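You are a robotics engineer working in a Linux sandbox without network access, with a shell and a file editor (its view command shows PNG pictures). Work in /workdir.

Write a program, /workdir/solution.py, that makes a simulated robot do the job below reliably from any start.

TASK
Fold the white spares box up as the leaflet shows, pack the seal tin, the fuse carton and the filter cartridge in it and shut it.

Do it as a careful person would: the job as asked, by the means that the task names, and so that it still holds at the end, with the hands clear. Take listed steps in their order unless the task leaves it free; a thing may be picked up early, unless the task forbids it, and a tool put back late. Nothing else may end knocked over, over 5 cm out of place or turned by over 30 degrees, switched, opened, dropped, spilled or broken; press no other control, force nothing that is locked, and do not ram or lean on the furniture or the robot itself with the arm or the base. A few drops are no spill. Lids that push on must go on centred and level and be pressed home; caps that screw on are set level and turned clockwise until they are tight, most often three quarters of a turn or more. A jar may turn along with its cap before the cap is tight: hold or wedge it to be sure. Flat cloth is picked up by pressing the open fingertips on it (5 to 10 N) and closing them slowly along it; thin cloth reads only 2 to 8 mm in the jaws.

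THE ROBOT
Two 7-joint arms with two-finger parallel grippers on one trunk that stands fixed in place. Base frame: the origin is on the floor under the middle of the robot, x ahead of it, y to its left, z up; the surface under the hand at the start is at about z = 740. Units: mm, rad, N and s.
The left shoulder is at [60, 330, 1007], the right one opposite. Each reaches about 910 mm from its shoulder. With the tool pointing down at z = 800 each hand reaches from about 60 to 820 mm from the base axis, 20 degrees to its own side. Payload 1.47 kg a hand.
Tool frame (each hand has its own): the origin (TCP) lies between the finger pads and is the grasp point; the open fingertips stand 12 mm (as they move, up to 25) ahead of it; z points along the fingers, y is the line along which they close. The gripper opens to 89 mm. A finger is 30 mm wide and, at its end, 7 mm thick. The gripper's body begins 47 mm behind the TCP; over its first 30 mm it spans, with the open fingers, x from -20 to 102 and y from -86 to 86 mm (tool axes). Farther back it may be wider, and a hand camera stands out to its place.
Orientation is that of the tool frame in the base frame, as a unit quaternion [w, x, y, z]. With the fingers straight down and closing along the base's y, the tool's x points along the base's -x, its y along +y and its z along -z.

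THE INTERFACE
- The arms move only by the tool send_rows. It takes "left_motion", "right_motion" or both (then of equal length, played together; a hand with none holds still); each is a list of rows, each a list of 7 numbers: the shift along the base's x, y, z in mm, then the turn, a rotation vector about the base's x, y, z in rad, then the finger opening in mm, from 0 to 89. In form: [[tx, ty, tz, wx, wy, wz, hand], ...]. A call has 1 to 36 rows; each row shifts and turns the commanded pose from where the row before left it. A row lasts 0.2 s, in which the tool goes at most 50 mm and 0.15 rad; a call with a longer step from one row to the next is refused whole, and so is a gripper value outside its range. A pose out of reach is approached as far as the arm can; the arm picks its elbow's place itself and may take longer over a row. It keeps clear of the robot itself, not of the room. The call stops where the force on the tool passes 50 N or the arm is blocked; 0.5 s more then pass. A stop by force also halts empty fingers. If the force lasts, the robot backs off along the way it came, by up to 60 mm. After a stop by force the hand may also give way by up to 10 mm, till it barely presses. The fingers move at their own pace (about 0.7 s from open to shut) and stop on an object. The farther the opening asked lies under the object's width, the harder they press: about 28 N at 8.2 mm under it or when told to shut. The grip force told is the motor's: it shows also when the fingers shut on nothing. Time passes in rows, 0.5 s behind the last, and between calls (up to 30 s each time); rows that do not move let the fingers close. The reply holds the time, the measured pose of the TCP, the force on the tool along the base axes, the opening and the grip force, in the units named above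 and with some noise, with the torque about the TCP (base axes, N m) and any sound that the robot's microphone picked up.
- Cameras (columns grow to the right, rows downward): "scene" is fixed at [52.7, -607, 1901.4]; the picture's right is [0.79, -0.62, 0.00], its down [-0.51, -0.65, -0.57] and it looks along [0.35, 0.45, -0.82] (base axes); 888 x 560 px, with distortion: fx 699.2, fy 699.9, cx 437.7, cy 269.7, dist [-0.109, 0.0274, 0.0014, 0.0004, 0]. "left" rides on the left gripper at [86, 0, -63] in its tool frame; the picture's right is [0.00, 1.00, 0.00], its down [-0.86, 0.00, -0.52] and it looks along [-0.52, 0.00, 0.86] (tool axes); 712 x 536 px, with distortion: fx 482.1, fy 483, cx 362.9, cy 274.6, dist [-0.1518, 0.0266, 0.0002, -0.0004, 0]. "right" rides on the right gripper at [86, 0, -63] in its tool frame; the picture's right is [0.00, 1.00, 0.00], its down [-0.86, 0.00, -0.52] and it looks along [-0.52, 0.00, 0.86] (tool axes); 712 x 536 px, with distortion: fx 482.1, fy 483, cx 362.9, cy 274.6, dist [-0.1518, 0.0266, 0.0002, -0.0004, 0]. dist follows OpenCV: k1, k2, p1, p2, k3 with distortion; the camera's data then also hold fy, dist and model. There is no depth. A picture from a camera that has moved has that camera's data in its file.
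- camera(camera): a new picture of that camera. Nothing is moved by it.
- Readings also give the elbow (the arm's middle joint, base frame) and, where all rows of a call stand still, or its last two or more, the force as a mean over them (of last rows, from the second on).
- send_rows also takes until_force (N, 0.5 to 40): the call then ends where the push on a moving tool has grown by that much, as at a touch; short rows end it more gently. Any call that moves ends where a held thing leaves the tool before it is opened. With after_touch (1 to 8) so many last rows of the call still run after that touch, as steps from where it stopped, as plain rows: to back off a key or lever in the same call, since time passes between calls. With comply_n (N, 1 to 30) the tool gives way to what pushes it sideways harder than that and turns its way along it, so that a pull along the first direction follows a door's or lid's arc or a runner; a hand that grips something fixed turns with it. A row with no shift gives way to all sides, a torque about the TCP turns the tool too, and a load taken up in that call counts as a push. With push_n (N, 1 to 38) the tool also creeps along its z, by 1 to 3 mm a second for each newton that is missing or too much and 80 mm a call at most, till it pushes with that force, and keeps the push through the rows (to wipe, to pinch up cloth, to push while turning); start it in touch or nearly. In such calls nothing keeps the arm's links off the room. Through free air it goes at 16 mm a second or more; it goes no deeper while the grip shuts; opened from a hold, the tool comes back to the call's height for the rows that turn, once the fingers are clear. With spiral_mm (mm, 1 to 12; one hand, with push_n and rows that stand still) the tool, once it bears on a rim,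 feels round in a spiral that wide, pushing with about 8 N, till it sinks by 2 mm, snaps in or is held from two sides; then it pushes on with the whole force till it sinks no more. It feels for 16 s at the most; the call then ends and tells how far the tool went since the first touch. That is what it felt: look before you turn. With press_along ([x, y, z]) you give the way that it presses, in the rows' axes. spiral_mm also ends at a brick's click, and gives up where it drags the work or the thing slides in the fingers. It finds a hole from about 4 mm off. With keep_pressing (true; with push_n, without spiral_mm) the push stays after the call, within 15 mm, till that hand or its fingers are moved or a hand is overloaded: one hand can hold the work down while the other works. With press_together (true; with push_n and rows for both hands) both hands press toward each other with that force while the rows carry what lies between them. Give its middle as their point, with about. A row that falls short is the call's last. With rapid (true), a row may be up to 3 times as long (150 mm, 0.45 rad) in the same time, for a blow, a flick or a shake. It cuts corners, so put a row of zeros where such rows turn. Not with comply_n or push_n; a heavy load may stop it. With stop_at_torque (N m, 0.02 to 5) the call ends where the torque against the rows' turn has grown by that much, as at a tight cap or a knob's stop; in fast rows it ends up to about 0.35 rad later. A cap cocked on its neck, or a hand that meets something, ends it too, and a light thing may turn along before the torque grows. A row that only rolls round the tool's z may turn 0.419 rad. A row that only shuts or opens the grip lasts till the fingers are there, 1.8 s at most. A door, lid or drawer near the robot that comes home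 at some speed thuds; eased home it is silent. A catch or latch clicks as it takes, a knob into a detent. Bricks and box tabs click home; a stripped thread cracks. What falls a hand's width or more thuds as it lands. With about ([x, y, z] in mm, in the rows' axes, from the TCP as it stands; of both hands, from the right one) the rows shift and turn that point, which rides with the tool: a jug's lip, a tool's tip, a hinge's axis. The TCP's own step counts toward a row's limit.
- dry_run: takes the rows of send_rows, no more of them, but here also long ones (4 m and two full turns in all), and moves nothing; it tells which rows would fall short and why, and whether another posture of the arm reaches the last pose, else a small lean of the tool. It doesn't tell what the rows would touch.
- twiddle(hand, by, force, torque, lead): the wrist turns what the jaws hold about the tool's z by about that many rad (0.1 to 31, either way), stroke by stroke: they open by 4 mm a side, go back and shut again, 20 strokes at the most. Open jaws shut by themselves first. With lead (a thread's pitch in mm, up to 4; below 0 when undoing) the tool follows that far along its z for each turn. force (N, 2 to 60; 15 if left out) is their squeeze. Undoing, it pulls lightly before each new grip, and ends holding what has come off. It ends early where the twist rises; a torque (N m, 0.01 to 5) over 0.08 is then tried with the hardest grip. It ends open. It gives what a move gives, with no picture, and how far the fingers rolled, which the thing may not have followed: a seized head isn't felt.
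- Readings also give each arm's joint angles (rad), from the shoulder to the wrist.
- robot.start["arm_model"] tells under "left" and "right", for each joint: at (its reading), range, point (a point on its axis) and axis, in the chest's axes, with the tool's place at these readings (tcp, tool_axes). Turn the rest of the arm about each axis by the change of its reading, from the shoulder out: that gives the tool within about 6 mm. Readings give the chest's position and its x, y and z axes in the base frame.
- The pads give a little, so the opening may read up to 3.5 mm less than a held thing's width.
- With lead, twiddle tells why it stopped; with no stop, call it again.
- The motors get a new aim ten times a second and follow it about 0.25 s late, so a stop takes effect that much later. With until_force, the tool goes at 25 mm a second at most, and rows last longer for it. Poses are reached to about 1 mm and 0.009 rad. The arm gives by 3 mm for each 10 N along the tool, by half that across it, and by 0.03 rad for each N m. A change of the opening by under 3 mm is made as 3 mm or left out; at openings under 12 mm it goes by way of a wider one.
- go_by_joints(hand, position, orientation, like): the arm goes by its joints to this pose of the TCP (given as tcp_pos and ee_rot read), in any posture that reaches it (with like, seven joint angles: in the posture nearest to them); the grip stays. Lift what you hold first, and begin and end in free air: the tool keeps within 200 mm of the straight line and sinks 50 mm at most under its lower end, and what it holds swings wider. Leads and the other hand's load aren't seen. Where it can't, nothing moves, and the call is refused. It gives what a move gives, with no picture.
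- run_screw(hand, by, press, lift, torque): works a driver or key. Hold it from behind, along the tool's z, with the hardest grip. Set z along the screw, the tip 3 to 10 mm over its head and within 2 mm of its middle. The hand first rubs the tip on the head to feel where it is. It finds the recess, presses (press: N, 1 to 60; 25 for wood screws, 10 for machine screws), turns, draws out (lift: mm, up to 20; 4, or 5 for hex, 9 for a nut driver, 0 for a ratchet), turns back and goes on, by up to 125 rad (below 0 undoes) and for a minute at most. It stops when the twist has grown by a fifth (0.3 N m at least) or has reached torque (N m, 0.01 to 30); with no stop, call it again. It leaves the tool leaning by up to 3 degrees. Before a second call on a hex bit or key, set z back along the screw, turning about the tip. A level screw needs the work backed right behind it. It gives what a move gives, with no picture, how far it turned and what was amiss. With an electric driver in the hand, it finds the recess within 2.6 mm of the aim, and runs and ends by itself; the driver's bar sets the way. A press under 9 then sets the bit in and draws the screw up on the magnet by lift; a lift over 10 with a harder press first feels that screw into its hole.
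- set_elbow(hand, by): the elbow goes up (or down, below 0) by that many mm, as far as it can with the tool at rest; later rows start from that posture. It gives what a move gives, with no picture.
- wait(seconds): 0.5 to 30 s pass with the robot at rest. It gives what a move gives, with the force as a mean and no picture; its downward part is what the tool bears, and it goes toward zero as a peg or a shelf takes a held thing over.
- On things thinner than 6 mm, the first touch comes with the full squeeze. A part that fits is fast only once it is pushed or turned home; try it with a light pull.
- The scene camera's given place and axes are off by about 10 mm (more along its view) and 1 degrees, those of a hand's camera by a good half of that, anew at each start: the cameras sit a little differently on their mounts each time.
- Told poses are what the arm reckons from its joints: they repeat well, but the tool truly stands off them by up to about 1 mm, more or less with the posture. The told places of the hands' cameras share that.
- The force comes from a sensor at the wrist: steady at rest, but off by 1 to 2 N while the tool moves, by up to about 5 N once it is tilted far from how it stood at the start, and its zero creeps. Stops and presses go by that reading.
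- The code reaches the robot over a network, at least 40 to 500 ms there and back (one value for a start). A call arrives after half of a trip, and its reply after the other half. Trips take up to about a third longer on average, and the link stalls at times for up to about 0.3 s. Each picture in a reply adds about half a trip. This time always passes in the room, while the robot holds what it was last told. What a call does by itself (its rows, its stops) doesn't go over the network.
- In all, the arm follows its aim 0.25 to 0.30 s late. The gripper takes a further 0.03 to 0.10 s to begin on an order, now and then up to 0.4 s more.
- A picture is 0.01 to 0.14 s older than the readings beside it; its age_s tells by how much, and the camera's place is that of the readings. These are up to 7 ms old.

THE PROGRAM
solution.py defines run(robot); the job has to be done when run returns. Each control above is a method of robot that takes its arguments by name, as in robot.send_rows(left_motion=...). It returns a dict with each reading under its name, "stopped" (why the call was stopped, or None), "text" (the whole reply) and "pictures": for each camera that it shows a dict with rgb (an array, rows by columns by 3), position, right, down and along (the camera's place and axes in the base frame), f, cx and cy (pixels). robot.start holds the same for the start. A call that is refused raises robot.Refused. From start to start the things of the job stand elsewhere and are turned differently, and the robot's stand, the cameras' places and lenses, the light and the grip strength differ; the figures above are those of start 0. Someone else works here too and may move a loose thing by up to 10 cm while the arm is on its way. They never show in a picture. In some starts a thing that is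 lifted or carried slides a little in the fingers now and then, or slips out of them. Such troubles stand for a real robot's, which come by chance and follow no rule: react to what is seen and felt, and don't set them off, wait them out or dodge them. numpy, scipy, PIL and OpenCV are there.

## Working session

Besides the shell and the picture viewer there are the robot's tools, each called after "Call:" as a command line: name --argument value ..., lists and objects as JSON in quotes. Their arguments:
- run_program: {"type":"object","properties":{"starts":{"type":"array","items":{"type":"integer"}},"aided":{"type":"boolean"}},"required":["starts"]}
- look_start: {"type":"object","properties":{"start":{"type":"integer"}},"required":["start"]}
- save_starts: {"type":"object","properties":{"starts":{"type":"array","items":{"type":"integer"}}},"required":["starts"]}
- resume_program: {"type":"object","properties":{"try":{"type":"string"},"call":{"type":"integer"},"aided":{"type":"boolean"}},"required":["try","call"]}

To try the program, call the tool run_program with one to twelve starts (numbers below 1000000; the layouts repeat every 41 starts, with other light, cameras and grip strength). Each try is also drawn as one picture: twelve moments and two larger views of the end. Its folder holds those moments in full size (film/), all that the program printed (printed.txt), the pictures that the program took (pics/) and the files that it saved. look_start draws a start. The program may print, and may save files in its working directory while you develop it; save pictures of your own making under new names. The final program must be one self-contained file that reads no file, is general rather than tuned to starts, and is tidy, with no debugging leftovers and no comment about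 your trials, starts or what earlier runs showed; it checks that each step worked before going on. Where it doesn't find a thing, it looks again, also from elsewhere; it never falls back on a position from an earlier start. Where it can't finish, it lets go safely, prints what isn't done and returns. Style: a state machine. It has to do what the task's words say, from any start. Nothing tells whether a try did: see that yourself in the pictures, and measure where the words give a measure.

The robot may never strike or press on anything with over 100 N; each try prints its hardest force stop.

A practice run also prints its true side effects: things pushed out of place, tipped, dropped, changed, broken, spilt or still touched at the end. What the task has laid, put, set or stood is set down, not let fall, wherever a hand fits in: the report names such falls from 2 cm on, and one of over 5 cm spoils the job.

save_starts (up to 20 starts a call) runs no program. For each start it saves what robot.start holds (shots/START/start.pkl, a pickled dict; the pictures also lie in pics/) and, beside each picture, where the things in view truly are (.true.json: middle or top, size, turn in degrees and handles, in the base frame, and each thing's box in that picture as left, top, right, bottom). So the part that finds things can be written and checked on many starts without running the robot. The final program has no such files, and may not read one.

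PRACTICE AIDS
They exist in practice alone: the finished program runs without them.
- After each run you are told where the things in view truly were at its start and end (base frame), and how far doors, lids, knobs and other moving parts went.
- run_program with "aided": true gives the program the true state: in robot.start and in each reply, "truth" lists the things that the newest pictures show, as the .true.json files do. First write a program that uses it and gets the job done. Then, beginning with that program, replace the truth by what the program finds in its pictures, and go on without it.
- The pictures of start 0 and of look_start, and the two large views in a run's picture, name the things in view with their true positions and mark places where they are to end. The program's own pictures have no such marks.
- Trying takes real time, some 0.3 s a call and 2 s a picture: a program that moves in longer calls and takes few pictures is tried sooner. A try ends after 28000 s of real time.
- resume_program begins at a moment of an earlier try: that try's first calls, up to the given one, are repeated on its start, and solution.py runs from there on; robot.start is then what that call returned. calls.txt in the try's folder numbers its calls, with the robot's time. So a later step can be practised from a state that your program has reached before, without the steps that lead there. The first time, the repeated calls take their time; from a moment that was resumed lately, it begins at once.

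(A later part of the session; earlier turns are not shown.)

```bash
cd /workdir && cut -c1-230 runs/044_start0/printed.txt; ls runs/044_start0 runs/044_start0/pics runs/044_start0/film; for r in 020 021 022 023 024 025; do echo == $r; cut -c1-200 runs/${r}_start0/printed.txt | tail -22; done
```

```text
hold #6 t438 |r e=0.0,0.0,0.0 f=0.4,0.0,18.0 w=41.0 | FW=90 IW=94 LFE=90 LS=89 lid=5 LF=49 RFE=90 RLW=91 RS=89 WT=85 @451,20,90
MARK 6
under #7 t440 |l e=0.6,-0.3,0.2 f=1.4,-1.8,1.5 w=0.0 |r e=0.0,0.0,-0.1 f=-0.3,0.1,19.7 w=41.0 | LLW=90 lid=9 LF=53 WT=86
lid90 #8 t444 |l e=-0.1,0.3,1.0 f=-0.2,-0.4,0.3 w=0.0 |r e=-0.5,0.3,-0.1 f=-0.1,0.2,19.7 w=41.0 | lid=38 LF=49 @452,20,90 TILT1
lid106 #9 t447 |l e=0.9,0.2,1.1 f=-0.2,-1.0,1.2 w=69.8 |r e=-0.1,0.4,-0.1 f=0.1,0.0,19.8 w=41.0 | BW=77 IW=93 LBE=89 lid=37 RBE=89
lid132 #10 t448 |l e=0.3,0.2,0.9 f=0.3,-0.2,1.3 w=69.8 |r e=-0.1,0.4,-0.1 f=0.2,0.0,19.8 w=41.0 | BW=90 LBE=90 lid=40 LF=49 RBE=90
   STOP 11 stopped in row 2 (right hand): the held thing left the tool; the commanded pose is now the
left #13 t453 |l e=0.7,-0.3,1.3 f=-0.3,-0.9,1.7 w=70.6 |r e=0.3,0.1,0.6 f=0.5,-0.4,0.5 w=39.8 | FW=89 LS=89 lid=38 RLW=91 RS=89 @452,18,90
lid155 #14 t455 |l e=1.0,-0.2,2.2 f=0.0,-1.4,1.8 w=70.6 |r e=0.3,-0.1,0.5 f=0.5,-0.4,0.6 w=39.8 | IW=93 lid=61 @452,16,90
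MARK 14
push(-66.5, 95) #17 t459 |l e=1.3,0.1,0.7 f=-0.8,-0.9,0.3 w=69.8 |r e=-0.3,-0.2,0.2 f=0.1,-1.0,1.5 w=39.8 | FW=89 lid=64 LF=58 RFE=90 @452,18,90
push(-62, 88) #18 t460 |l e=1.5,-0.3,1.0 f=-0.1,-1.1,0.3 w=70.6 |r e=0.2,0.4,-0.3 f=-1.1,-0.0,1.8 w=39.8 | BW=89 lid=67 LF=67 RLW=90 @452,22,90
push(-55, 83) #19 t461 |l e=1.6,-0.7,1.0 f=2.2,-0.6,0.7 w=71.0 |r e=-0.4,-0.1,-0.1 f=-2.2,0.4,1.9 w=39.8 | BW=88 LBE=89 lid=68 LF=84 RBE=89 @452,21,90
push(-47, 80) #20 t463 |l e=1.9,-0.9,1.0 f=3.0,-0.7,0.7 w=71.0 |r e=-0.9,-0.1,0.6 f=-3.1,-0.7,1.9 w=39.8 | BW=87 lid=69 LF=101
push(-40, 79) #21 t464 |l e=2.1,-1.0,1.0 f=3.2,-1.1,0.3 w=71.0 |r e=-1.2,-0.0,0.5 f=-3.6,-0.2,1.7 w=39.8 | BW=86 LF=116
lid159 #23 t466 |l e=1.7,-1.5,2.9 f=2.7,-0.5,3.3 w=71.0 |r e=-0.3,-0.2,1.0 f=-2.8,-0.3,2.0 w=39.8 | lid=72 LF=118
lid163 #24 t467 |l e=1.9,-1.7,3.3 f=2.6,-0.5,3.6 w=71.0 |r e=-0.2,-0.0,0.2 f=-2.6,-1.2,1.3 w=39.8 | lid=76
lid167 #25 t469 |l e=1.7,-1.6,4.8 f=3.0,0.2,6.4 w=71.4 |r e=0.3,-0.3,3.5 f=-3.1,2.2,8.3 w=40.6 | FW=90 lid=78
   STOP 26 stopped in row 4 (left hand): the held thing left the tool; the commanded pose is now the 
off #27 t471 |l e=0.7,-1.3,3.4 f=-0.5,-0.2,1.4 w=70.6 |r e=-0.2,0.4,0.1 f=0.3,-0.2,0.6 w=39.8 | FW=89 lid=79 LF=94 RS=89 @451,20,90
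MARK 27
left off #30 t476 |l e=0.4,-1.4,2.8 f=-1.1,-0.7,0.5 w=69.8 |r e=-0.1,0.3,0.1 f=0.5,-0.4,0.6 w=39.8 | LS=89 @451,19,90
pressed z48.9 #33 t482 |r e=-0.4,-0.3,0.6 f=0.3,0.3,3.6 w=39.8 | BW=88 FW=90 LS=90 lid=95 LF=84 RBE=90 RS=90 @451,20,90
off #34 t484 |r e=-0.9,-0.1,-0.3 f=0.5,-0.2,0.6 w=39.8 | 
off #37 t495 |r e=-1.0,-0.1,-0.4 f=0.6,-0.3,0.3 w=39.8 | 
runs/044_start0:
calls.txt
film
film.png
log.pkl
pics
printed.txt
solution.py

runs/044_start0/film:
00_424s.png
01_424s.png
02_447s.png
03_447s.png
04_471s.png
05_471s.png
06_476s.png
07_476s.png
08_495s.png
09_495s.png
10_496s.png
11_496s.png

runs/044_start0/pics:
266_right.json
266_right.png
267_left.json
267_left.png
273_right.json
273_right.png
280_right.json
280_right.png
283_scene.json
283_scene.png
288_scene.json
288_scene.png
289_right.json
289_right.png
== 020
hold #5 t114 |l e=0.0,0.0,0.0 f=-0.3,-0.9,25.3 w=0.0 | LBE=80 LFE=83 LS=69 RBE=83 RFE=80 RS=68 @457,154,6
edge r47.5 z0.7 #9 t119 |r e=-6.6,0.5,-0.1 f=-8.7,-1.8,2.8 w=45.2 | 
lifted #10 t122 |r e=-6.8,0.6,1.0 f=-9.5,-3.8,5.5 w=45.6 | IW=26 WT=20
sunk #11 t124 |r e=-0.6,0.2,0.6 f=0.1,0.3,0.2 w=43.7 | IW=8 WT=5
over #12 t128 |r e=-2.5,0.9,1.4 f=-3.8,-0.9,1.2 w=35.9 | FW=10 IW=29 WT=71
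flap up #14 t132 |r e=-1.8,0.5,2.4 f=-2.1,-0.3,3.2 w=65.1 | IW=19 WT=51
edge r47.0 z1.0 #17 t136 |r e=-5.8,-0.4,0.7 f=-8.0,-2.4,3.7 w=66.3 | IW=23 WT=63
lifted #18 t139 |r e=-4.7,-0.3,1.2 f=-7.7,-2.8,4.5 w=66.3 | FW=44 IW=13 WT=42 @458,154,6
sunk #19 t141 |r e=-0.8,0.3,1.0 f=-0.2,0.0,0.7 w=64.7 | FW=19 WT=34
over #20 t146 |r e=-2.2,0.2,1.9 f=-2.9,0.3,1.1 w=65.5 | FW=84 IW=12 LFE=91 LS=68 RFE=92 RS=67 WT=31
front free #21 t148 |r e=-1.6,-1.2,1.1 f=0.1,0.1,0.3 w=64.7 | FW=40 LFE=83 RFE=80
push(24, 68) #23 t152 |r e=-1.4,-0.5,0.8 f=-0.8,0.9,0.9 w=44.5 | FW=56 IW=14 WT=41
push(-14, 63) #24 t154 |r e=-1.0,-0.5,2.9 f=-1.5,-1.2,4.2 w=44.9 | FW=84 IW=17 LFE=102 LS=69 RFE=103 RS=68 WT=50
push(-32, 53) #25 t156 |r e=1.3,-0.4,7.3 f=-0.7,-2.6,11.1 w=46.4 | FW=97 LFE=124 LS=74 RFE=125 RS=73 WT=49
roll120 #27 t159 |r e=1.4,1.4,8.7 f=-0.3,-0.7,10.4 w=37.4 | FW=93 IW=18 LBE=80 LFE=119 LS=75 RBE=83 RFE=121 RS=74 WT=56
   STOP 29 stopped in row 4 (right hand): the held thing left the tool; the commanded pose is now the
roll150 #30 t163 |r e=2.9,1.9,12.0 f=-5.4,-4.0,20.5 w=30.8 | FW=96 IW=14 LS=76 RS=75 WT=52
squeezed #31 t170 |r e=6.7,2.1,12.9 f=0.2,-2.2,19.9 w=31.6 | FW=95 RS=76 WT=55
open #33 t173 |r e=1.6,-0.7,0.1 f=-0.2,-0.2,2.5 w=47.6 | FW=89 IW=15 LS=72 RFE=104 RS=71 WT=42
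== 021
over #77 t179 |r e=-22.7,1.1,-10.3 f=-29.7,-4.5,-7.4 w=71.0 | BW=3 IW=72 LS=67 lid=4 WT=13 @472,158,3 TILT7
   STOP 78 stopped in row 5 (left hand): the force on the tool passed its limit at 50 N (the readings
Traceback (most recent call last):
  File "solution.py", line 465, in run
    sides(robot,arms); ears(robot,arms); print('MARK',_calls[0]); front(robot,arms)
                                                                  ~~~~~^^^^^^^^^^^^
  File "solution.py", line 460, in front
    raise_front(arms,hand,box,out)
    ~~~~~~~~~~~^^^^^^^^^^^^^^^^^^^
  File "solution.py", line 401, in raise_front
    arms.go(hand, pad_pose(wall, camera, 45, 45, 20, 65), pad_pose(wall, camera, 60, 100, 20, 65), step=15)
    ~~~~~~~^^^^^^^^^^^^^^^^^^^^^^^^^^^^^^^^^^^^^^^^^^^^^^^^^^^^^^^^^^^^^^^^^^^^^^^^^^^^^^^^^^^^^^^^^^^^^^^^
  File "solution.py", line 187, in go
    self.follow({hand: list(path)}, **options)
    ~~~~~~~~~~~^^^^^^^^^^^^^^^^^^^^^^^^^^^^^^^
  File "solution.py", line 184, in follow
    raise Trouble('the arm was stopped ' + why)
<run_path>.Trouble: the arm was stopped stopped in row 5 (left hand): the force on the tool passed its limit at 50 N (the readings are from after the stop); the commanded pose is now the measured one
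== 022
hold #19 t46 |r e=0.0,0.0,0.0 f=0.3,0.8,22.2 w=51.5 | @450,153,6
edge r45.4 z0.8 #23 t53 |l e=-0.4,4.9,-0.1 f=-0.9,8.5,1.3 w=46.4 | @450,152,6
lifted #24 t56 |l e=-0.3,4.7,1.7 f=-3.3,9.1,5.6 w=46.8 | LS=46
sunk #25 t58 |l e=0.0,0.1,0.3 f=0.3,-0.6,0.0 w=44.9 | LS=18
over #27 t65 |l e=-0.4,5.1,4.7 f=-5.7,10.5,11.8 w=14.8 | LBE=-26 LFE=-26 LS=147
free #28 t67 |l e=-0.6,0.8,0.2 f=0.5,-0.4,0.0 w=44.9 | LBE=-11 LFE=-11 LS=79
ear0 #32 t76 |l e=-0.5,0.9,0.1 f=0.2,0.5,-0.1 w=29.2 | LFE=42 LS=80
ear #33 t80 |l e=-0.7,0.6,-0.1 f=0.2,-0.7,0.6 w=32.0 | LFE=156 LS=70
earfree #34 t82 |l e=-0.9,1.5,-0.2 f=0.1,-0.7,-0.2 w=50.7 | LFE=84 LS=68
ear0 #37 t88 |l e=0.5,-1.2,0.2 f=1.7,0.1,-0.2 w=28.9 | LBE=45 LFE=83 LS=78
ear #38 t92 |l e=-0.4,-1.4,-0.3 f=0.7,-0.7,0.5 w=32.8 | LBE=154 LS=71
earfree #39 t94 |l e=0.2,-1.2,0.2 f=0.4,-0.4,0.2 w=51.1 | LBE=80 LS=66 @451,153,6
straight #40 t97 |l e=0.4,-1.2,0.5 f=0.4,-0.4,0.1 w=30.0 | LS=79
hold #46 t108 |l e=0.0,0.0,0.0 f=-1.1,-0.7,26.5 w=51.9 | @449,151,6
ear0 #49 t114 |r e=-0.3,0.6,0.8 f=-0.8,-0.2,-0.2 w=28.9 | RFE=44 @450,151,6
ear #50 t117 |r e=0.5,0.6,0.8 f=-0.4,-0.1,0.5 w=32.0 | RFE=155 RS=70
earfree #51 t120 |r e=0.2,0.8,0.5 f=0.0,0.1,0.0 w=50.3 | RFE=80 RS=65 @449,151,6
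ear0 #54 t126 |r e=-0.6,0.5,-0.2 f=0.6,-0.5,-0.4 w=28.5 | RBE=46 RFE=79 RS=76
ear #55 t130 |r e=-0.1,1.1,-0.6 f=-0.5,0.5,0.2 w=32.8 | RBE=153 RS=69
earfree #56 t132 |r e=0.5,0.3,-1.0 f=0.2,-0.3,-0.2 w=50.3 | RBE=83 RS=65 @450,150,6
straight #57 t136 |r e=0.4,0.5,-0.3 f=0.1,-0.2,0.0 w=30.4 | RBE=82 RS=78
MARK 58
== 023
hold #5 t149 |l e=0.0,0.0,0.0 f=0.5,-1.5,24.7 w=0.0 | LBE=80 LFE=80 LS=79 RBE=82 RFE=79 RS=78 @450,151,6
edge r49.1 z0.5 #11 t156 |r e=-5.1,0.0,-0.4 f=-7.0,-1.8,2.6 w=46.4 | 
lifted #12 t159 |r e=-5.5,0.0,1.0 f=-8.9,-3.4,5.1 w=46.8 | IW=23 WT=24
sunk #13 t161 |r e=-0.3,-0.5,-0.2 f=0.1,0.0,0.2 w=44.9 | IW=6 WT=7
over #14 t166 |r e=-2.8,0.6,1.1 f=-3.5,-0.7,1.5 w=29.6 | FW=11 IW=20 WT=79
flap up #16 t169 |r e=-1.2,0.3,2.0 f=-1.9,0.1,3.4 w=65.5 | IW=14 WT=58
edge r47.5 z0.8 #19 t174 |r e=-5.3,-0.8,0.8 f=-7.7,-0.5,3.2 w=66.7 | IW=16 WT=70
lifted #20 t177 |r e=-4.2,-0.9,1.5 f=-7.4,-1.5,4.6 w=66.7 | FW=45 IW=9 WT=48
sunk #21 t179 |r e=-0.8,-0.8,1.6 f=-0.6,0.6,0.8 w=65.1 | FW=17 WT=41
over #22 t183 |r e=-2.2,-0.4,2.2 f=-2.9,0.6,1.5 w=65.5 | FW=85 LFE=89 LS=77 RFE=90 RS=75 WT=36
front free #23 t185 |r e=-1.0,-1.9,1.8 f=0.2,0.4,0.4 w=65.1 | FW=41 LFE=83 RFE=79
push(24, 68) #25 t190 |r e=-0.9,-1.4,1.0 f=-0.6,0.9,0.6 w=44.5 | FW=56 IW=10 WT=47
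push(-14, 63) #26 t192 |r e=-0.5,-1.1,2.6 f=-1.5,-0.5,2.7 w=44.9 | FW=84 IW=12 LFE=96 RFE=99 WT=56
push(-32, 53) #27 t194 |r e=0.9,-1.0,6.3 f=-0.3,-1.7,9.5 w=46.4 | FW=93 IW=15 LFE=111 LS=81 RFE=115 RS=79 WT=59
roll120 #29 t196 |r e=3.8,-0.7,15.2 f=-1.8,-6.2,23.0 w=40.2 | FW=92 IW=23 LFE=113 LS=85 RFE=116 RS=85 WT=65
roll150 #31 t199 |r e=-1.0,1.1,10.6 f=-4.9,-2.9,15.3 w=30.4 | FW=91 IW=13 LBE=79 LFE=101 LS=87 RFE=101 RS=87 WT=76
squeezed #32 t201 |r e=2.8,1.1,12.8 f=-0.2,-2.1,17.6 w=30.4 | FW=90 LFE=100 RFE=100 WT=77
open #34 t204 |r e=-1.1,-1.3,1.1 f=-1.1,0.1,0.8 w=46.0 | FW=85 IW=11 LFE=89 LS=80 RFE=90 RS=80 WT=50
== 024
on ears #4 t202 |l e=0.4,-0.6,1.1 f=-0.4,-0.1,2.6 w=68.2 | FW=40 IW=9 LBE=79 LFE=83 LS=85 RBE=81 RFE=82 RS=86 WT=36 @449,152,6
ears held #5 t204 |l e=0.0,0.0,0.0 f=-0.1,-1.4,6.8 w=70.6 | FW=39 LBE=78 LFE=88 LS=92 RBE=80 RFE=88 RS=92
push(24, 68) #8 t209 |r e=0.4,0.6,-0.7 f=-1.0,-0.3,1.7 w=44.5 | FW=58 IW=10 LBE=79 LFE=89 RBE=84 RFE=89 WT=48
push(-14, 63) #9 t212 |r e=0.9,0.7,-0.2 f=-1.1,0.0,2.2 w=44.9 | FW=87 IW=12 LBE=80 LFE=90 RBE=87 RFE=90 WT=59
push(-32, 53) #10 t213 |r e=1.3,0.7,1.7 f=-0.8,-0.7,5.4 w=46.4 | FW=90 IW=17 WT=70
roll120 #12 t216 |r e=0.3,1.5,4.5 f=-3.4,-2.9,10.1 w=35.5 | IW=30 LBE=81 RBE=88 WT=95 @450,152,6
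roll150 #14 t218 |r e=0.3,3.2,4.9 f=-1.4,-0.2,9.0 w=21.1 | IW=57 LBE=82 RBE=89 WT=98 @451,153,6
squeezed #15 t220 |r e=2.7,2.9,5.6 f=0.5,1.9,8.4 w=19.1 | FW=89 IW=62 WT=97
open #17 t222 |r e=0.7,0.2,-0.4 f=0.2,0.3,0.5 w=45.2 | FW=51 IW=32 LBE=81 LFE=89 RBE=88 RFE=89 WT=55 @449,152,6
== 025
push(-14, 64, 22, 45) #2 t211 |r e=0.4,0.3,1.3 f=-1.2,0.2,1.7 w=44.5 | FW=85 IW=12 LBE=80 LFE=90 LS=92 RBE=87 RFE=90 RS=92 WT=58 @449,152,6
push(-37, 53, 22, 45) #3 t213 |r e=0.8,0.8,2.7 f=-0.9,0.9,4.3 w=46.0 | FW=90 IW=16 WT=69
push(-41, 32, 12, 45) #4 t215 |r e=0.8,1.0,8.7 f=-5.5,-3.3,13.7 w=49.1 | IW=38 LBE=81 RBE=88 WT=72
push(-28, 13, 0, 30) #5 t217 |r e=0.6,2.1,10.8 f=-4.9,-3.0,16.7 w=33.9 | IW=58 LBE=82 RBE=89 WT=99 @450,152,6
g22 #7 t219 |r e=4.3,2.2,13.9 f=-0.9,-2.2,19.7 w=33.5 | 
g15 #8 t220 |r e=7.8,2.3,13.7 f=3.7,-0.1,17.7 w=33.5 | 
squeezed #9 t222 |r e=8.6,2.3,14.1 f=4.0,-1.3,19.2 w=33.1 | 
open #11 t225 |r e=8.3,1.0,10.1 f=6.5,1.4,10.8 w=21.4 | IW=59 LBE=86 RBE=93 WT=98 @453,153,5
```

View /workdir/start0/pics/000_scene.png

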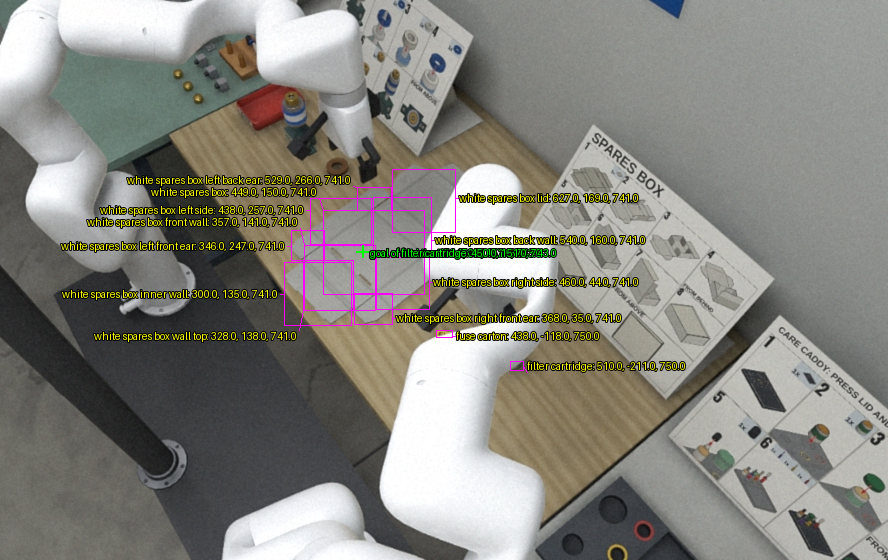

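```bash
cd /workdir && for r in 027 028 029 030 031 032 033; do echo == $r; cut -c1-200 runs/${r}_start0/printed.txt | tail -16; awk '/^def run/,0' runs/${r}_start0/solution.py | cut -c1-220; done
```

```text
== 027
(-31, 19, 0, 34) #1 t221 |r e=0.6,0.5,0.4 f=1.2,-0.7,3.5 w=34.3 | FW=88 IW=46 LBE=80 LFE=90 LS=92 RBE=88 RFE=90 RS=92 WT=97 @449,152,6
(-33, 13, 0, 36) #2 t223 |r e=-0.4,0.7,0.7 f=1.1,-0.0,3.4 w=34.3 | IW=50
(-35, 6, 0, 38) #3 t224 |r e=0.2,-0.2,-0.8 f=1.9,0.3,1.6 w=37.8 | IW=48
(-27, 6, 0, 30) #4 t226 |r e=-0.0,-0.1,-1.2 f=2.3,-0.2,0.5 w=30.0 | BW=1 FW=89 IW=58 LBE=79 RBE=87 @448,151,6 TILT1
(-20, 6, 0, 22) #5 t228 |r e=-0.4,-0.0,-1.1 f=1.5,0.0,0.6 w=25.0 | IW=71 LBE=78 RBE=86 WT=91 @447,151,6
(-4.5, 6, 0, 0) #6 t230 |r e=-1.6,0.4,-1.7 f=-2.1,-0.1,0.5 w=9.4 | FW=90 IW=110 LBE=80 RBE=88 WT=70 @449,152,6
open #8 t232 |r e=0.1,-0.1,-1.1 f=0.2,0.3,0.5 w=25.4 | IW=108 WT=71
def run(robot):
    robot=spy(robot); arms=Arms(robot)
    box=Place(449,152,6); hand='right'; camera=-box.L
    wall = Flap(box.at(-66.5, 0), -box.A, 58)
    def inner(out, z, lean, g):
        return pad_pose(wall, camera, out, z, lean, g, -1)
    for w in [(-31,19,0,34),(-33,13,0,36),(-35,6,0,38),(-27,6,0,30),(-20,6,0,22),(-4.5,6,0,0)]:
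        arms.go(hand, inner(*w), step=3, rest=2)
        show(arms,str(w),hand,box)
    robot.camera(camera=hand)
    arms.go(hand, inner(-14, 8, 0, 25), rest=2)
    show(arms,'open',hand,box)
    arms.robot.camera(camera=hand)
== 028
left_gripper_force: 0.2
left_joint angles: [0.091, 0.513, 0.248, 1.883, -0.024, 0.993, 0.436]
left_elbow: [246.2, 300.0, 1237.1]
right_tcp_pos: [387.9, 146.1, 819.2]
right_ee_rot: [-0.001, 0.744, -0.669, 0.002]
right_wrist_force: [-5.0, -6.4, 18.9]
right_moment: [-0.24, 0.19, 0.02]
right_width: 0.0
right_gripper_force: 21.7
right_joint angles: [1.382, 0.586, -0.483, 1.751, 0.335, 0.887, 2.217]
right_elbow: [122.1, -136.9, 1225.2]
right joints allow a turn about the tool's z of: [1.222, -6.109]
chest position: [-0.3, -0.2, 1006.9]
chest axes: [[1.0, 0.0, 0.0004], [0.0, 1.0, 0.0003], [-0.0004, -0.0003, 1.0]]
up #9 t248 |r e=-1.0,-0.4,-0.4 f=0.1,0.3,0.3 w=0.0 | 
free #11 t249 |r e=-0.9,-0.3,-0.6 f=0.2,0.3,0.4 w=0.0 | LBE=79 LFE=90 RBE=82 @448,151,6
def run(robot):
    robot=spy(robot); arms=Arms(robot)
    box=Place(449,152,6); hand='right'; camera=-box.L
    R=axes(-Z,camera)
    arms.go(hand, tip_at(box.at(-62.5,0,70),R,25), tip_at(box.at(-61,0,62),R,0), step=12, rest=2)
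    show(arms,'above',hand,box)
    arms.touch(hand,-Z,10)
    show(arms,'touch z%.1f'%box.local(tip_of(arms.pose(hand)))[2],hand,box)
    for i in range(6):
        arms.shift(hand,-Z*2,rest=1)
        show(arms,'press z%.1f'%box.local(tip_of(arms.pose(hand)))[2],hand,box)
    print(arms.read['text'][:900])
    arms.shift(hand,Z*50)
    show(arms,'up',hand,box)
    arms.shift('left',Z*60,89)
    robot.camera(camera='left')
    show(arms,'free',hand,box)
    arms.travel({'right':tip_at(box.at(-62,-200,150),R,60)})
    arms.travel({'left':tip_at(box.at(-20,0,80),axes(leaning(box.A,15),box.A),80)})
    robot.camera(camera='left')
== 029
shut #2 t235 |r e=-0.7,-0.8,-0.3 f=-1.8,-1.7,0.5 w=9.8 | FW=90 IW=108 LBE=80 LS=92 RBE=88 RFE=90 RS=92 WT=72 @449,152,6
down z12.9 #3 t237 |r e=-0.2,0.2,2.3 f=-2.6,-3.4,3.9 w=9.8 | @450,153,6
down z12.8 #4 t238 |r e=-0.0,0.4,5.2 f=-2.3,-2.4,7.5 w=9.8 | LBE=81 RBE=89
down z12.7 #5 t239 |r e=0.1,0.5,8.1 f=-4.9,-4.8,14.1 w=9.8 | 
down z12.7 #6 t240 |r e=0.1,0.5,11.1 f=-7.7,-7.4,20.3 w=9.8 | WT=73
down z12.6 #7 t242 |r e=0.3,0.6,14.0 f=-9.1,-9.1,25.0 w=9.8 | IW=107
open #9 t244 |r e=-0.2,-0.3,-0.5 f=0.2,0.5,0.4 w=25.4 | IW=105 WT=74
   SOUND 11 heard: click, click
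press z53.4 #12 t250 |r e=0.0,0.0,0.0 f=1.2,1.3,15.9 w=0.0 | IW=91 LBE=82 WT=88
press z52.8 #14 t253 |r e=0.0,0.0,0.0 f=1.5,2.0,28.1 w=0.0 | IW=86 WT=94
press z52.6 #17 t258 |r e=0.0,0.0,0.0 f=-0.9,-0.6,40.3 w=0.0 | IW=85
up #18 t259 |r e=-8.2,-8.8,-28.3 f=0.2,0.7,0.3 w=0.0 | LBE=75 RBE=85 @445,149,8
def run(robot):
    robot=spy(robot); arms=Arms(robot)
    box=Place(449,152,6); hand='right'; camera=-box.L
    R=axes(-Z,camera)
    arms.go(hand, tip_at(box.at(-62.8,0,14),R,25), step=12)
    arms.go(hand, tip_at(box.at(-62.8,0,14),R,0), step=12, rest=2)
    show(arms,'shut',hand,box)
    for i in range(5):
        arms.shift(hand,-Z*3,rest=1)
        show(arms,'down z%.1f'%box.local(tip_of(arms.pose(hand)))[2],hand,box)
    arms.shift(hand,Z*12,rest=1)
    arms.shift(hand,Z*1,25,rest=1)
    show(arms,'open',hand,box)
    arms.go(hand, tip_at(box.at(-62.5,0,70),R,25), tip_at(box.at(-61,0,62),R,0),tip_at(box.at(-61,0,57),R,0), step=12, rest=2)
    for f in (20,30,38):
        arms.press(hand,f)
        show(arms,'press z%.1f'%box.local(tip_of(arms.pose(hand)))[2],hand,box)
    arms.shift(hand,Z*50)
    show(arms,'up',hand,box)
== 030
lifted #15 t277 |l e=0.4,9.2,1.1 f=-2.7,9.7,4.2 w=47.2 | LLW=40 @448,152,6
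sunk #16 t279 |l e=0.6,-0.0,0.0 f=0.1,-0.7,0.1 w=45.2 | LLW=16
over #18 t286 |l e=0.5,0.9,1.4 f=1.6,0.4,2.4 w=13.7 | LLW=170 RS=91
free #19 t288 |l e=0.2,0.5,0.6 f=0.6,-0.9,0.1 w=45.2 | LLW=88
   STOP 21 stopped in row 3 (right hand): the held thing left the tool; the commanded pose is now the
hold #27 t302 |l e=0.0,0.0,0.0 f=-1.6,-0.7,24.5 w=52.6 | @447,152,6
edge r34.2 z0.8 #32 t311 |r e=1.8,-7.5,-0.6 f=-1.5,-9.3,2.7 w=46.0 | @448,152,7
lifted #33 t314 |r e=2.8,-7.8,0.8 f=-1.0,-9.6,3.1 w=46.0 | RLW=40
sunk #34 t316 |r e=0.4,-0.9,-0.7 f=0.0,-0.2,0.1 w=44.1 | RLW=15
over #36 t323 |r e=0.5,-1.3,1.0 f=0.7,-1.8,2.8 w=13.7 | RLW=170 @449,152,7
free #37 t326 |r e=0.8,-1.8,-1.0 f=0.2,-0.2,0.4 w=45.2 | RLW=88
edge r15.8 z-3.0 #47 t341 |r e=-50.4,-57.7,80.3 f=0.0,-0.1,0.5 w=45.2 | 
lifted #48 t344 |r e=-52.6,-60.2,74.7 f=0.1,0.1,0.5 w=45.2 | 
sunk #49 t345 |r e=-86.0,-65.7,84.6 f=0.1,-0.1,0.4 w=45.2 | 
over #51 t352 |r e=-86.9,-67.6,87.8 f=0.2,-0.1,0.4 w=14.4 | WT=88
free #52 t354 |r e=-96.7,-70.0,82.3 f=0.2,0.0,0.3 w=44.5 | 
def run(robot):
    robot=spy(robot); arms=Arms(robot)
    arms.strain={'right':vec(-4,-4,-12),'left':-Z*5}
    arms.release('right'); arms.release('left')
    robot.camera(camera='left'); show(arms,'start')
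    wings(robot,arms)
== 031
hold #41 t339 |r e=0.0,0.0,0.0 f=-1.4,0.9,23.0 w=57.3 | WT=87 @450,21,90
edge r38.8 z0.8 #45 t345 |l e=-4.4,-0.0,-0.8 f=-10.6,0.2,6.6 w=46.8 | RS=91
lifted #46 t348 |l e=-4.5,0.4,-1.2 f=-11.7,0.4,5.7 w=46.8 | LLW=42 @451,21,90
sunk #47 t350 |l e=0.1,-0.8,-0.3 f=-0.2,-0.9,-0.1 w=44.5 | LLW=16
over #49 t358 |l e=-1.0,0.1,1.1 f=-4.3,-1.1,6.1 w=14.0 | LLW=172
free #50 t360 |l e=0.5,-0.0,-0.0 f=-0.1,-0.8,-0.4 w=44.9 | LLW=91
edge r37.2 z0.7 #55 t369 |l e=6.3,0.6,3.0 f=9.4,0.5,-0.3 w=46.8 | RLW=5
lifted #56 t372 |l e=4.9,0.5,3.4 f=6.5,0.2,2.2 w=46.4 | RLW=48
sunk #57 t374 |l e=0.0,-0.1,0.1 f=-0.1,-1.1,0.1 w=44.9 | RLW=20
over #59 t381 |l e=1.2,-0.2,1.6 f=1.9,-1.3,4.1 w=14.0 | RLW=172
free #60 t383 |l e=-0.3,0.3,-0.2 f=-0.4,-0.9,-0.3 w=44.9 | RLW=91
edge r37.8 z1.0 #66 t394 |l e=1.2,5.7,0.0 f=0.4,9.3,0.2 w=46.4 | @451,20,90
lifted #67 t397 |l e=1.7,5.4,1.6 f=-3.2,9.0,5.5 w=46.4 | LF=46 @451,19,90
sunk #68 t399 |l e=1.1,-0.4,0.1 f=0.0,-0.8,0.2 w=44.5 | LF=19
over #70 t406 |l e=1.5,4.9,4.2 f=-3.2,7.1,12.0 w=14.4 | LF=172
free #71 t408 |l e=1.1,0.9,-0.1 f=0.2,-0.9,0.3 w=45.2 | LF=93
def run(robot):
    robot=spy(robot); arms=Arms(robot)
    arms.strain={'right':vec(-4,-4,-12),'left':-Z*5}
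    arms.release('right'); arms.release('left')
    robot.camera(camera='left'); show(arms,'start')
    pack(robot,arms); print('MARK',_calls[0])
    turn_box(robot,arms,Place(450,20,90)); print('MARK',_calls[0])
    creases(robot,arms)
== 032
under #11 t437 |l e=7.6,-1.8,1.3 f=12.2,-1.2,2.8 w=0.0 | IW=94 LLW=91 lid=10 LF=127 @452,13,90
lid40 #12 t440 |l e=0.6,-0.7,1.0 f=2.1,-2.0,2.6 w=0.0 |r e=-2.4,0.2,-0.4 f=-3.6,0.2,1.5 w=9.8 | lid=51 LF=94 RBE=82 @451,17,90
lid70 #13 t442 |l e=-0.7,-0.2,0.3 f=0.1,-0.7,0.0 w=0.0 |r e=0.1,0.7,-0.4 f=-0.5,-0.4,0.4 w=9.8 | IW=93 lid=73 @451,20,90 TILT1
lid100 #14 t444 |l e=-1.0,-0.3,-0.0 f=-0.9,-0.5,0.4 w=0.0 |r e=0.1,0.7,-0.5 f=0.4,-0.6,0.4 w=9.8 | LBE=80 LF=93
MARK 17
lid130 #18 t452 |l e=-0.8,-0.2,0.2 f=-0.8,-0.6,0.5 w=0.0 | FW=89 LLW=91 lid=29 WT=86
lid150 #19 t454 |l e=0.3,0.1,0.8 f=-0.9,-0.2,0.3 w=0.0 | 
lid155 #21 t456 |l e=-0.4,-0.2,-0.1 f=-0.8,-0.1,0.5 w=0.0 | 
lid160 #22 t457 |l e=-0.8,-0.6,0.3 f=-0.9,-0.1,0.2 w=0.0 | 
lid165 #24 t459 |l e=0.0,0.0,0.4 f=-1.1,-0.2,0.3 w=0.0 | 
lid170 #25 t460 |l e=-0.6,0.1,-0.1 f=-1.0,-0.1,0.2 w=0.0 | 
lid175 #26 t462 |l e=-0.8,-0.0,0.3 f=-1.0,-0.0,0.2 w=0.0 | 
lid180 #27 t463 |l e=-0.5,-0.1,0.4 f=-0.9,-0.4,0.5 w=0.0 | 
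lid183 #28 t464 |l e=-0.3,-0.3,0.9 f=-1.2,-0.3,0.4 w=0.0 | 
off #30 t467 |l e=-0.3,0.1,0.2 f=-0.7,-0.1,0.2 w=0.0 | 
off #32 t470 |l e=-0.3,-0.1,0.3 f=-1.0,0.1,0.2 w=0.0 | 
def run(robot):
    robot=spy(robot); arms=Arms(robot)
    arms.strain={'right':vec(0,0,-15)}
    lid_up(robot,arms); lid_down(robot,arms)
== 033
    ~~~~~~^^^^^^^^^^^^
  File "solution.py", line 651, in lid_up
    arms.go('left',*(on_wing(box,1,t,0) for t in w),step=10,swing=0.07)
    ~~~~~~~^^^^^^^^^^^^^^^^^^^^^^^^^^^^^^^^^^^^^^^^^^^^^^^^^^^^^^^^^^^^
  File "solution.py", line 198, in go
    self.follow({hand: list(path)}, **options)
    ~~~~~~~~~~~^^^^^^^^^^^^^^^^^^^^^^^^^^^^^^^
  File "solution.py", line 190, in follow
    why, paths = self.send(paths, **options)
                 ~~~~~~~~~^^^^^^^^^^^^^^^^^^
  File "solution.py", line 169, in send
    why = self.note(self.robot.send_rows(**rows, **options))['stopped']
          ~~~~~~~~~^^^^^^^^^^^^^^^^^^^^^^^^^^^^^^^^^^^^^^^^^
  File "solution.py", line 135, in note
    raise Trouble('the %s hand cannot reach there' % hand)
<run_path>.Trouble: the left hand cannot reach there
def run(robot):
    robot=spy(robot); arms=Arms(robot)
    arms.strain={'right':vec(0,0,-15)}
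    lid_up(robot,arms)
```

```bash
cd /workdir && cut -c1-200 runs/026_start0/printed.txt | tail -16; awk '/^def roll_front/,/^def sides/' runs/026_start0/solution.py | head -30; awk '/^def run/,0' runs/026_start0/solution.py;  awk '/^def run/,0' runs/044_start0/solution.py; awk '/^def run/,0' runs/024_start0/solution.py; cat dev/layouts.py
```

```text
push #2 t211 |r e=-0.6,-0.5,0.4 f=-0.7,0.6,1.5 w=62.0 | FW=90 IW=13 LBE=79 LFE=90 LS=92 RBE=84 RFE=90 RS=92 WT=60 @449,152,6
push(0, 43) #3 t213 |r e=-0.5,-0.4,0.8 f=-0.3,0.7,3.1 w=62.4 | IW=19 RBE=87 WT=70
push(20, 42) #4 t214 |r e=-0.7,-0.0,1.5 f=-1.4,0.8,4.7 w=55.8 | IW=35 LBE=80 WT=73
   STOP 5 stopped in row 2 (right hand): the held thing left the tool; the commanded pose is now the
push(40, 40) #6 t217 |r e=0.3,-0.2,1.2 f=0.9,0.4,3.2 w=44.1 | FW=89 IW=42 RBE=88 WT=84
   STOP 7 stopped in row 2 (right hand): the held thing left the tool; the commanded pose is now the
push(60, 38) #8 t219 |r e=0.2,-0.2,0.6 f=0.4,-0.4,2.8 w=31.6 | FW=88 IW=47 WT=97
push(70, 37) #9 t221 |r e=0.0,0.1,0.8 f=0.2,-0.5,3.5 w=25.0 | FW=89 IW=57 WT=98
push(80, 36) #10 t222 |r e=1.5,-0.1,1.4 f=1.8,-0.1,3.8 w=21.1 | IW=62 WT=97
squeezed #12 t225 |r e=3.1,-0.0,1.6 f=3.2,-0.2,3.2 w=20.3 | IW=68 WT=93
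open #14 t227 |r e=0.5,-0.3,-0.1 f=2.6,-0.1,0.4 w=21.1 | IW=67 LBE=77 RBE=85 WT=94 @446,151,6
def roll_front(arms, hand, box, camera):
    wall = Flap(box.at(-66.5, 0), -box.A, 58)

    def inner(out, z, lean, g):
        return pad_pose(wall, camera, out, z, lean, g, -1)

    def round_crease(t, r):
        out, z = -8 - r * cos(t) - 1.5 * sin(t), 53 - r * sin(t) + 1.5 * cos(t)
        lean = np.interp(t, [0, 30, 65], [30, 22, 0])
        return inner(out, z, lean, (2.5 - out) / cos(lean))

    arms.go(hand, inner(66, 112, 25, 60), inner(66, 74, 25, 60), step=25)
    arms.go(hand, *(inner(*p, 28, 62) for p in [(48, 74), (24, 78), (0, 78), (-25, 75), (-44, 68)]), step=7)
    show(arms,'push',hand,box)
    for w in ([(-10, 43), (0, 43)], [(10, 42.5), (20, 42)], [(30, 41), (40, 40)], [(50, 39), (60, 38)], [(70, 37)], [(80, 36)]):
        arms.go(hand, *(round_crease(*p) for p in w), step=5)
        show(arms,'push%s'%(w[-1],),hand,box)
    arms.robot.camera(camera=hand)
    arms.go(hand, inner(-4.5, 18, 0, 0), step=3, rest=3)
    show(arms,'squeezed',hand,box)
    arms.robot.camera(camera=hand)
    arms.go(hand, inner(-14, 18, 0, 20), rest=2)
    show(arms,'open',hand,box)
    arms.robot.camera(camera=hand)

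def sides(robot,arms):
def run(robot):
    robot=spy(robot); arms=Arms(robot)
    box=Place(449.5,152,6)
    roll_front(arms,'right',box,-box.L)
def run(robot):
    robot=spy(robot); arms=Arms(robot)
    arms.aim['left']=arms.aim['left']._replace(g=30); arms.aim['right']=arms.aim['right']._replace(g=0)
    box=Place(451,20,90)
    unpinch(arms,'right')
    above=thumb(box,-63.5,78,40,-1)
    arms.travel({'right':above,'left':stick(box,268,70,45)},over=170); hold(arms,'right',above,20); print('MARK',_calls[0])
    lid_close(robot,arms)
def run(robot):
    robot=spy(robot); arms=Arms(robot)
    robot.camera(camera='left')
    box=true_place()
    arms.travel({'left':ears_pose(box,80,89)})
    hold_sides(arms,'left',box)
    robot.camera(camera='left')
    roll_front(arms,'right',box,-box.L)
import json,glob,numpy as np,cv2
half=[(-174.5,0),(-174.5,75),(-124,81),(-121,84),(-121,119),(-103,129),(0,131),(103,129),(121,119),(121,84),(123,76),(139,99),(168,118),(214,118),(230,76),(237,71),(279,60),(279,0)]
out=np.array(half+[(a,-l) for a,l in half[::-1]])
W=np.full((5*270,6*300,3),255,np.uint8)
for s in range(30):
    T={}
    for f in glob.glob(f'shots/{s}/pics/*.true.json'):
        d=json.load(open(f)); d=d if isinstance(d,list) else d.get('things',d)
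        for t in d: T[t['name']]=t
    im=np.full((270,300,3),245,np.uint8)
    P=lambda x,y:(int(150-(y-50)*0.27),int(270-(x-100)*0.27))
    cv2.line(im,P(100,0),P(1100,0),(200,200,200),1)
    for x in (300,500,700,900): cv2.line(im,P(x,-600),P(x,700),(220,220,220),1)
    b=T.get('white spares box')
    if b:
        th=np.radians(b['yaw']+90); R=np.array([[np.cos(th),-np.sin(th)],[np.sin(th),np.cos(th)]])
        q=out@R.T+b['centre'][:2]; cv2.polylines(im,[np.array([P(*v) for v in q])],True,(0,0,0),1)
        cv2.putText(im,f"{s}: {b['centre'][0]:.0f},{b['centre'][1]:.0f},{(b['yaw']+90+180)%360-180:.0f}",(3,12),0,0.42,(0,0,0))
    for n,t in T.items():
        if n.startswith('white spares') or 'centre' not in t: continue
        col={'seal tin':(255,0,0),'fuse carton':(0,190,220),'filter cartridge':(0,160,0)}.get(n,(90,90,160))
        sz=t.get('size',[30,30]); c=t['centre']; th=np.radians(t.get('yaw',0)); R=np.array([[np.cos(th),-np.sin(th)],[np.sin(th),np.cos(th)]])
        q=np.array([[1,1],[1,-1],[-1,-1],[-1,1]])*np.array(sz[:2])/2@R.T+c[:2]
        cv2.polylines(im,[np.array([P(*v) for v in q])],True,col,1)
    cv2.rectangle(im,(0,0),(299,269),(0,0,0),1)
    W[s//6*270:s//6*270+270,s%6*300:s%6*300+300]=im
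cv2.imwrite('tmp/layouts.png',W)
```

View /workdir/runs/044_start0/film.png

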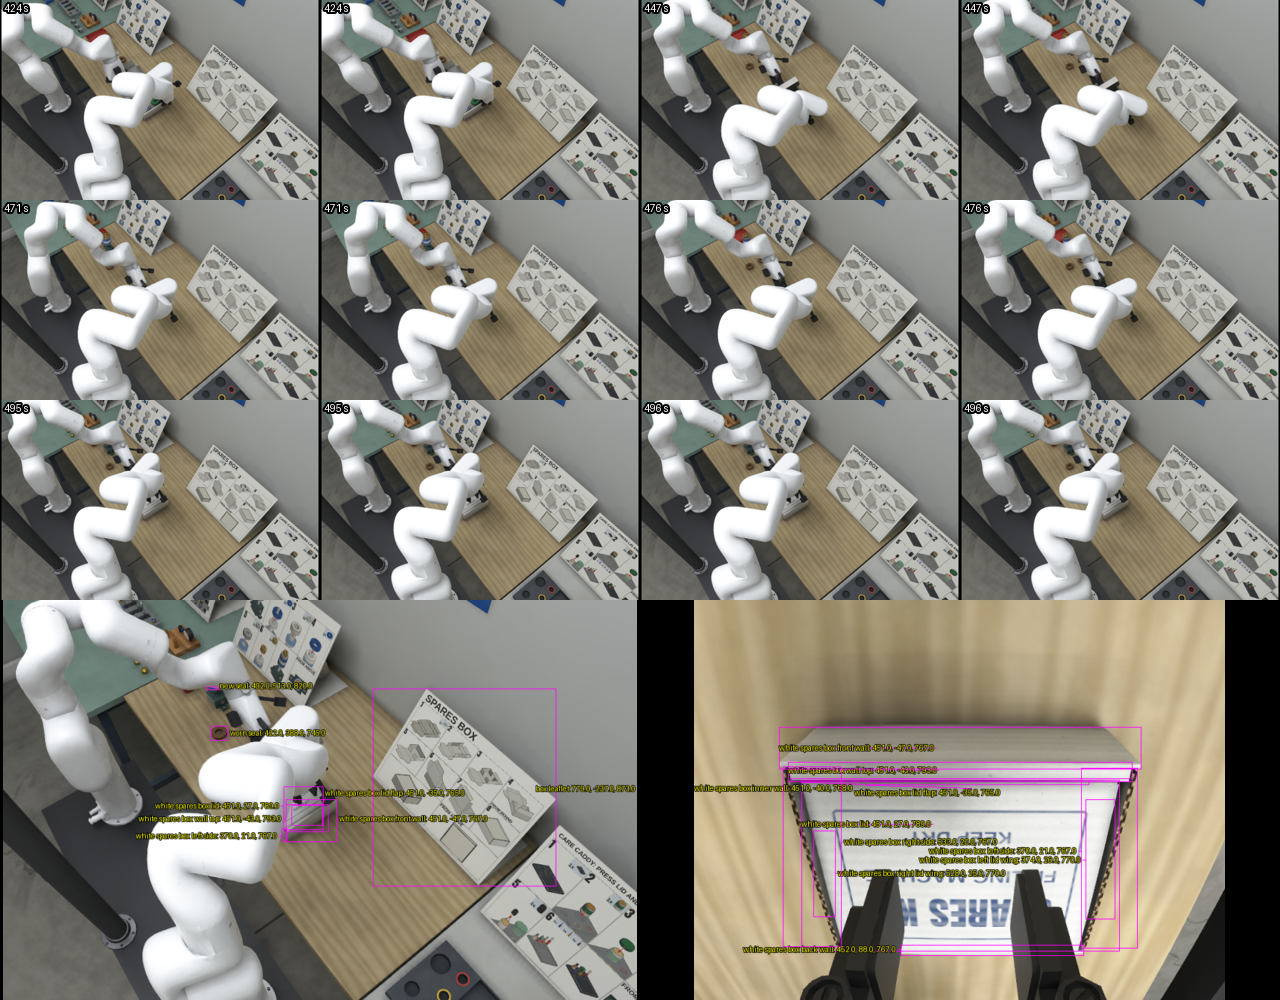

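```bash
cd /workdir && python dev/layouts.py && git -C /workdir status 2>&1 | head -2
```

```text
bash: line 140: git: command not found
```

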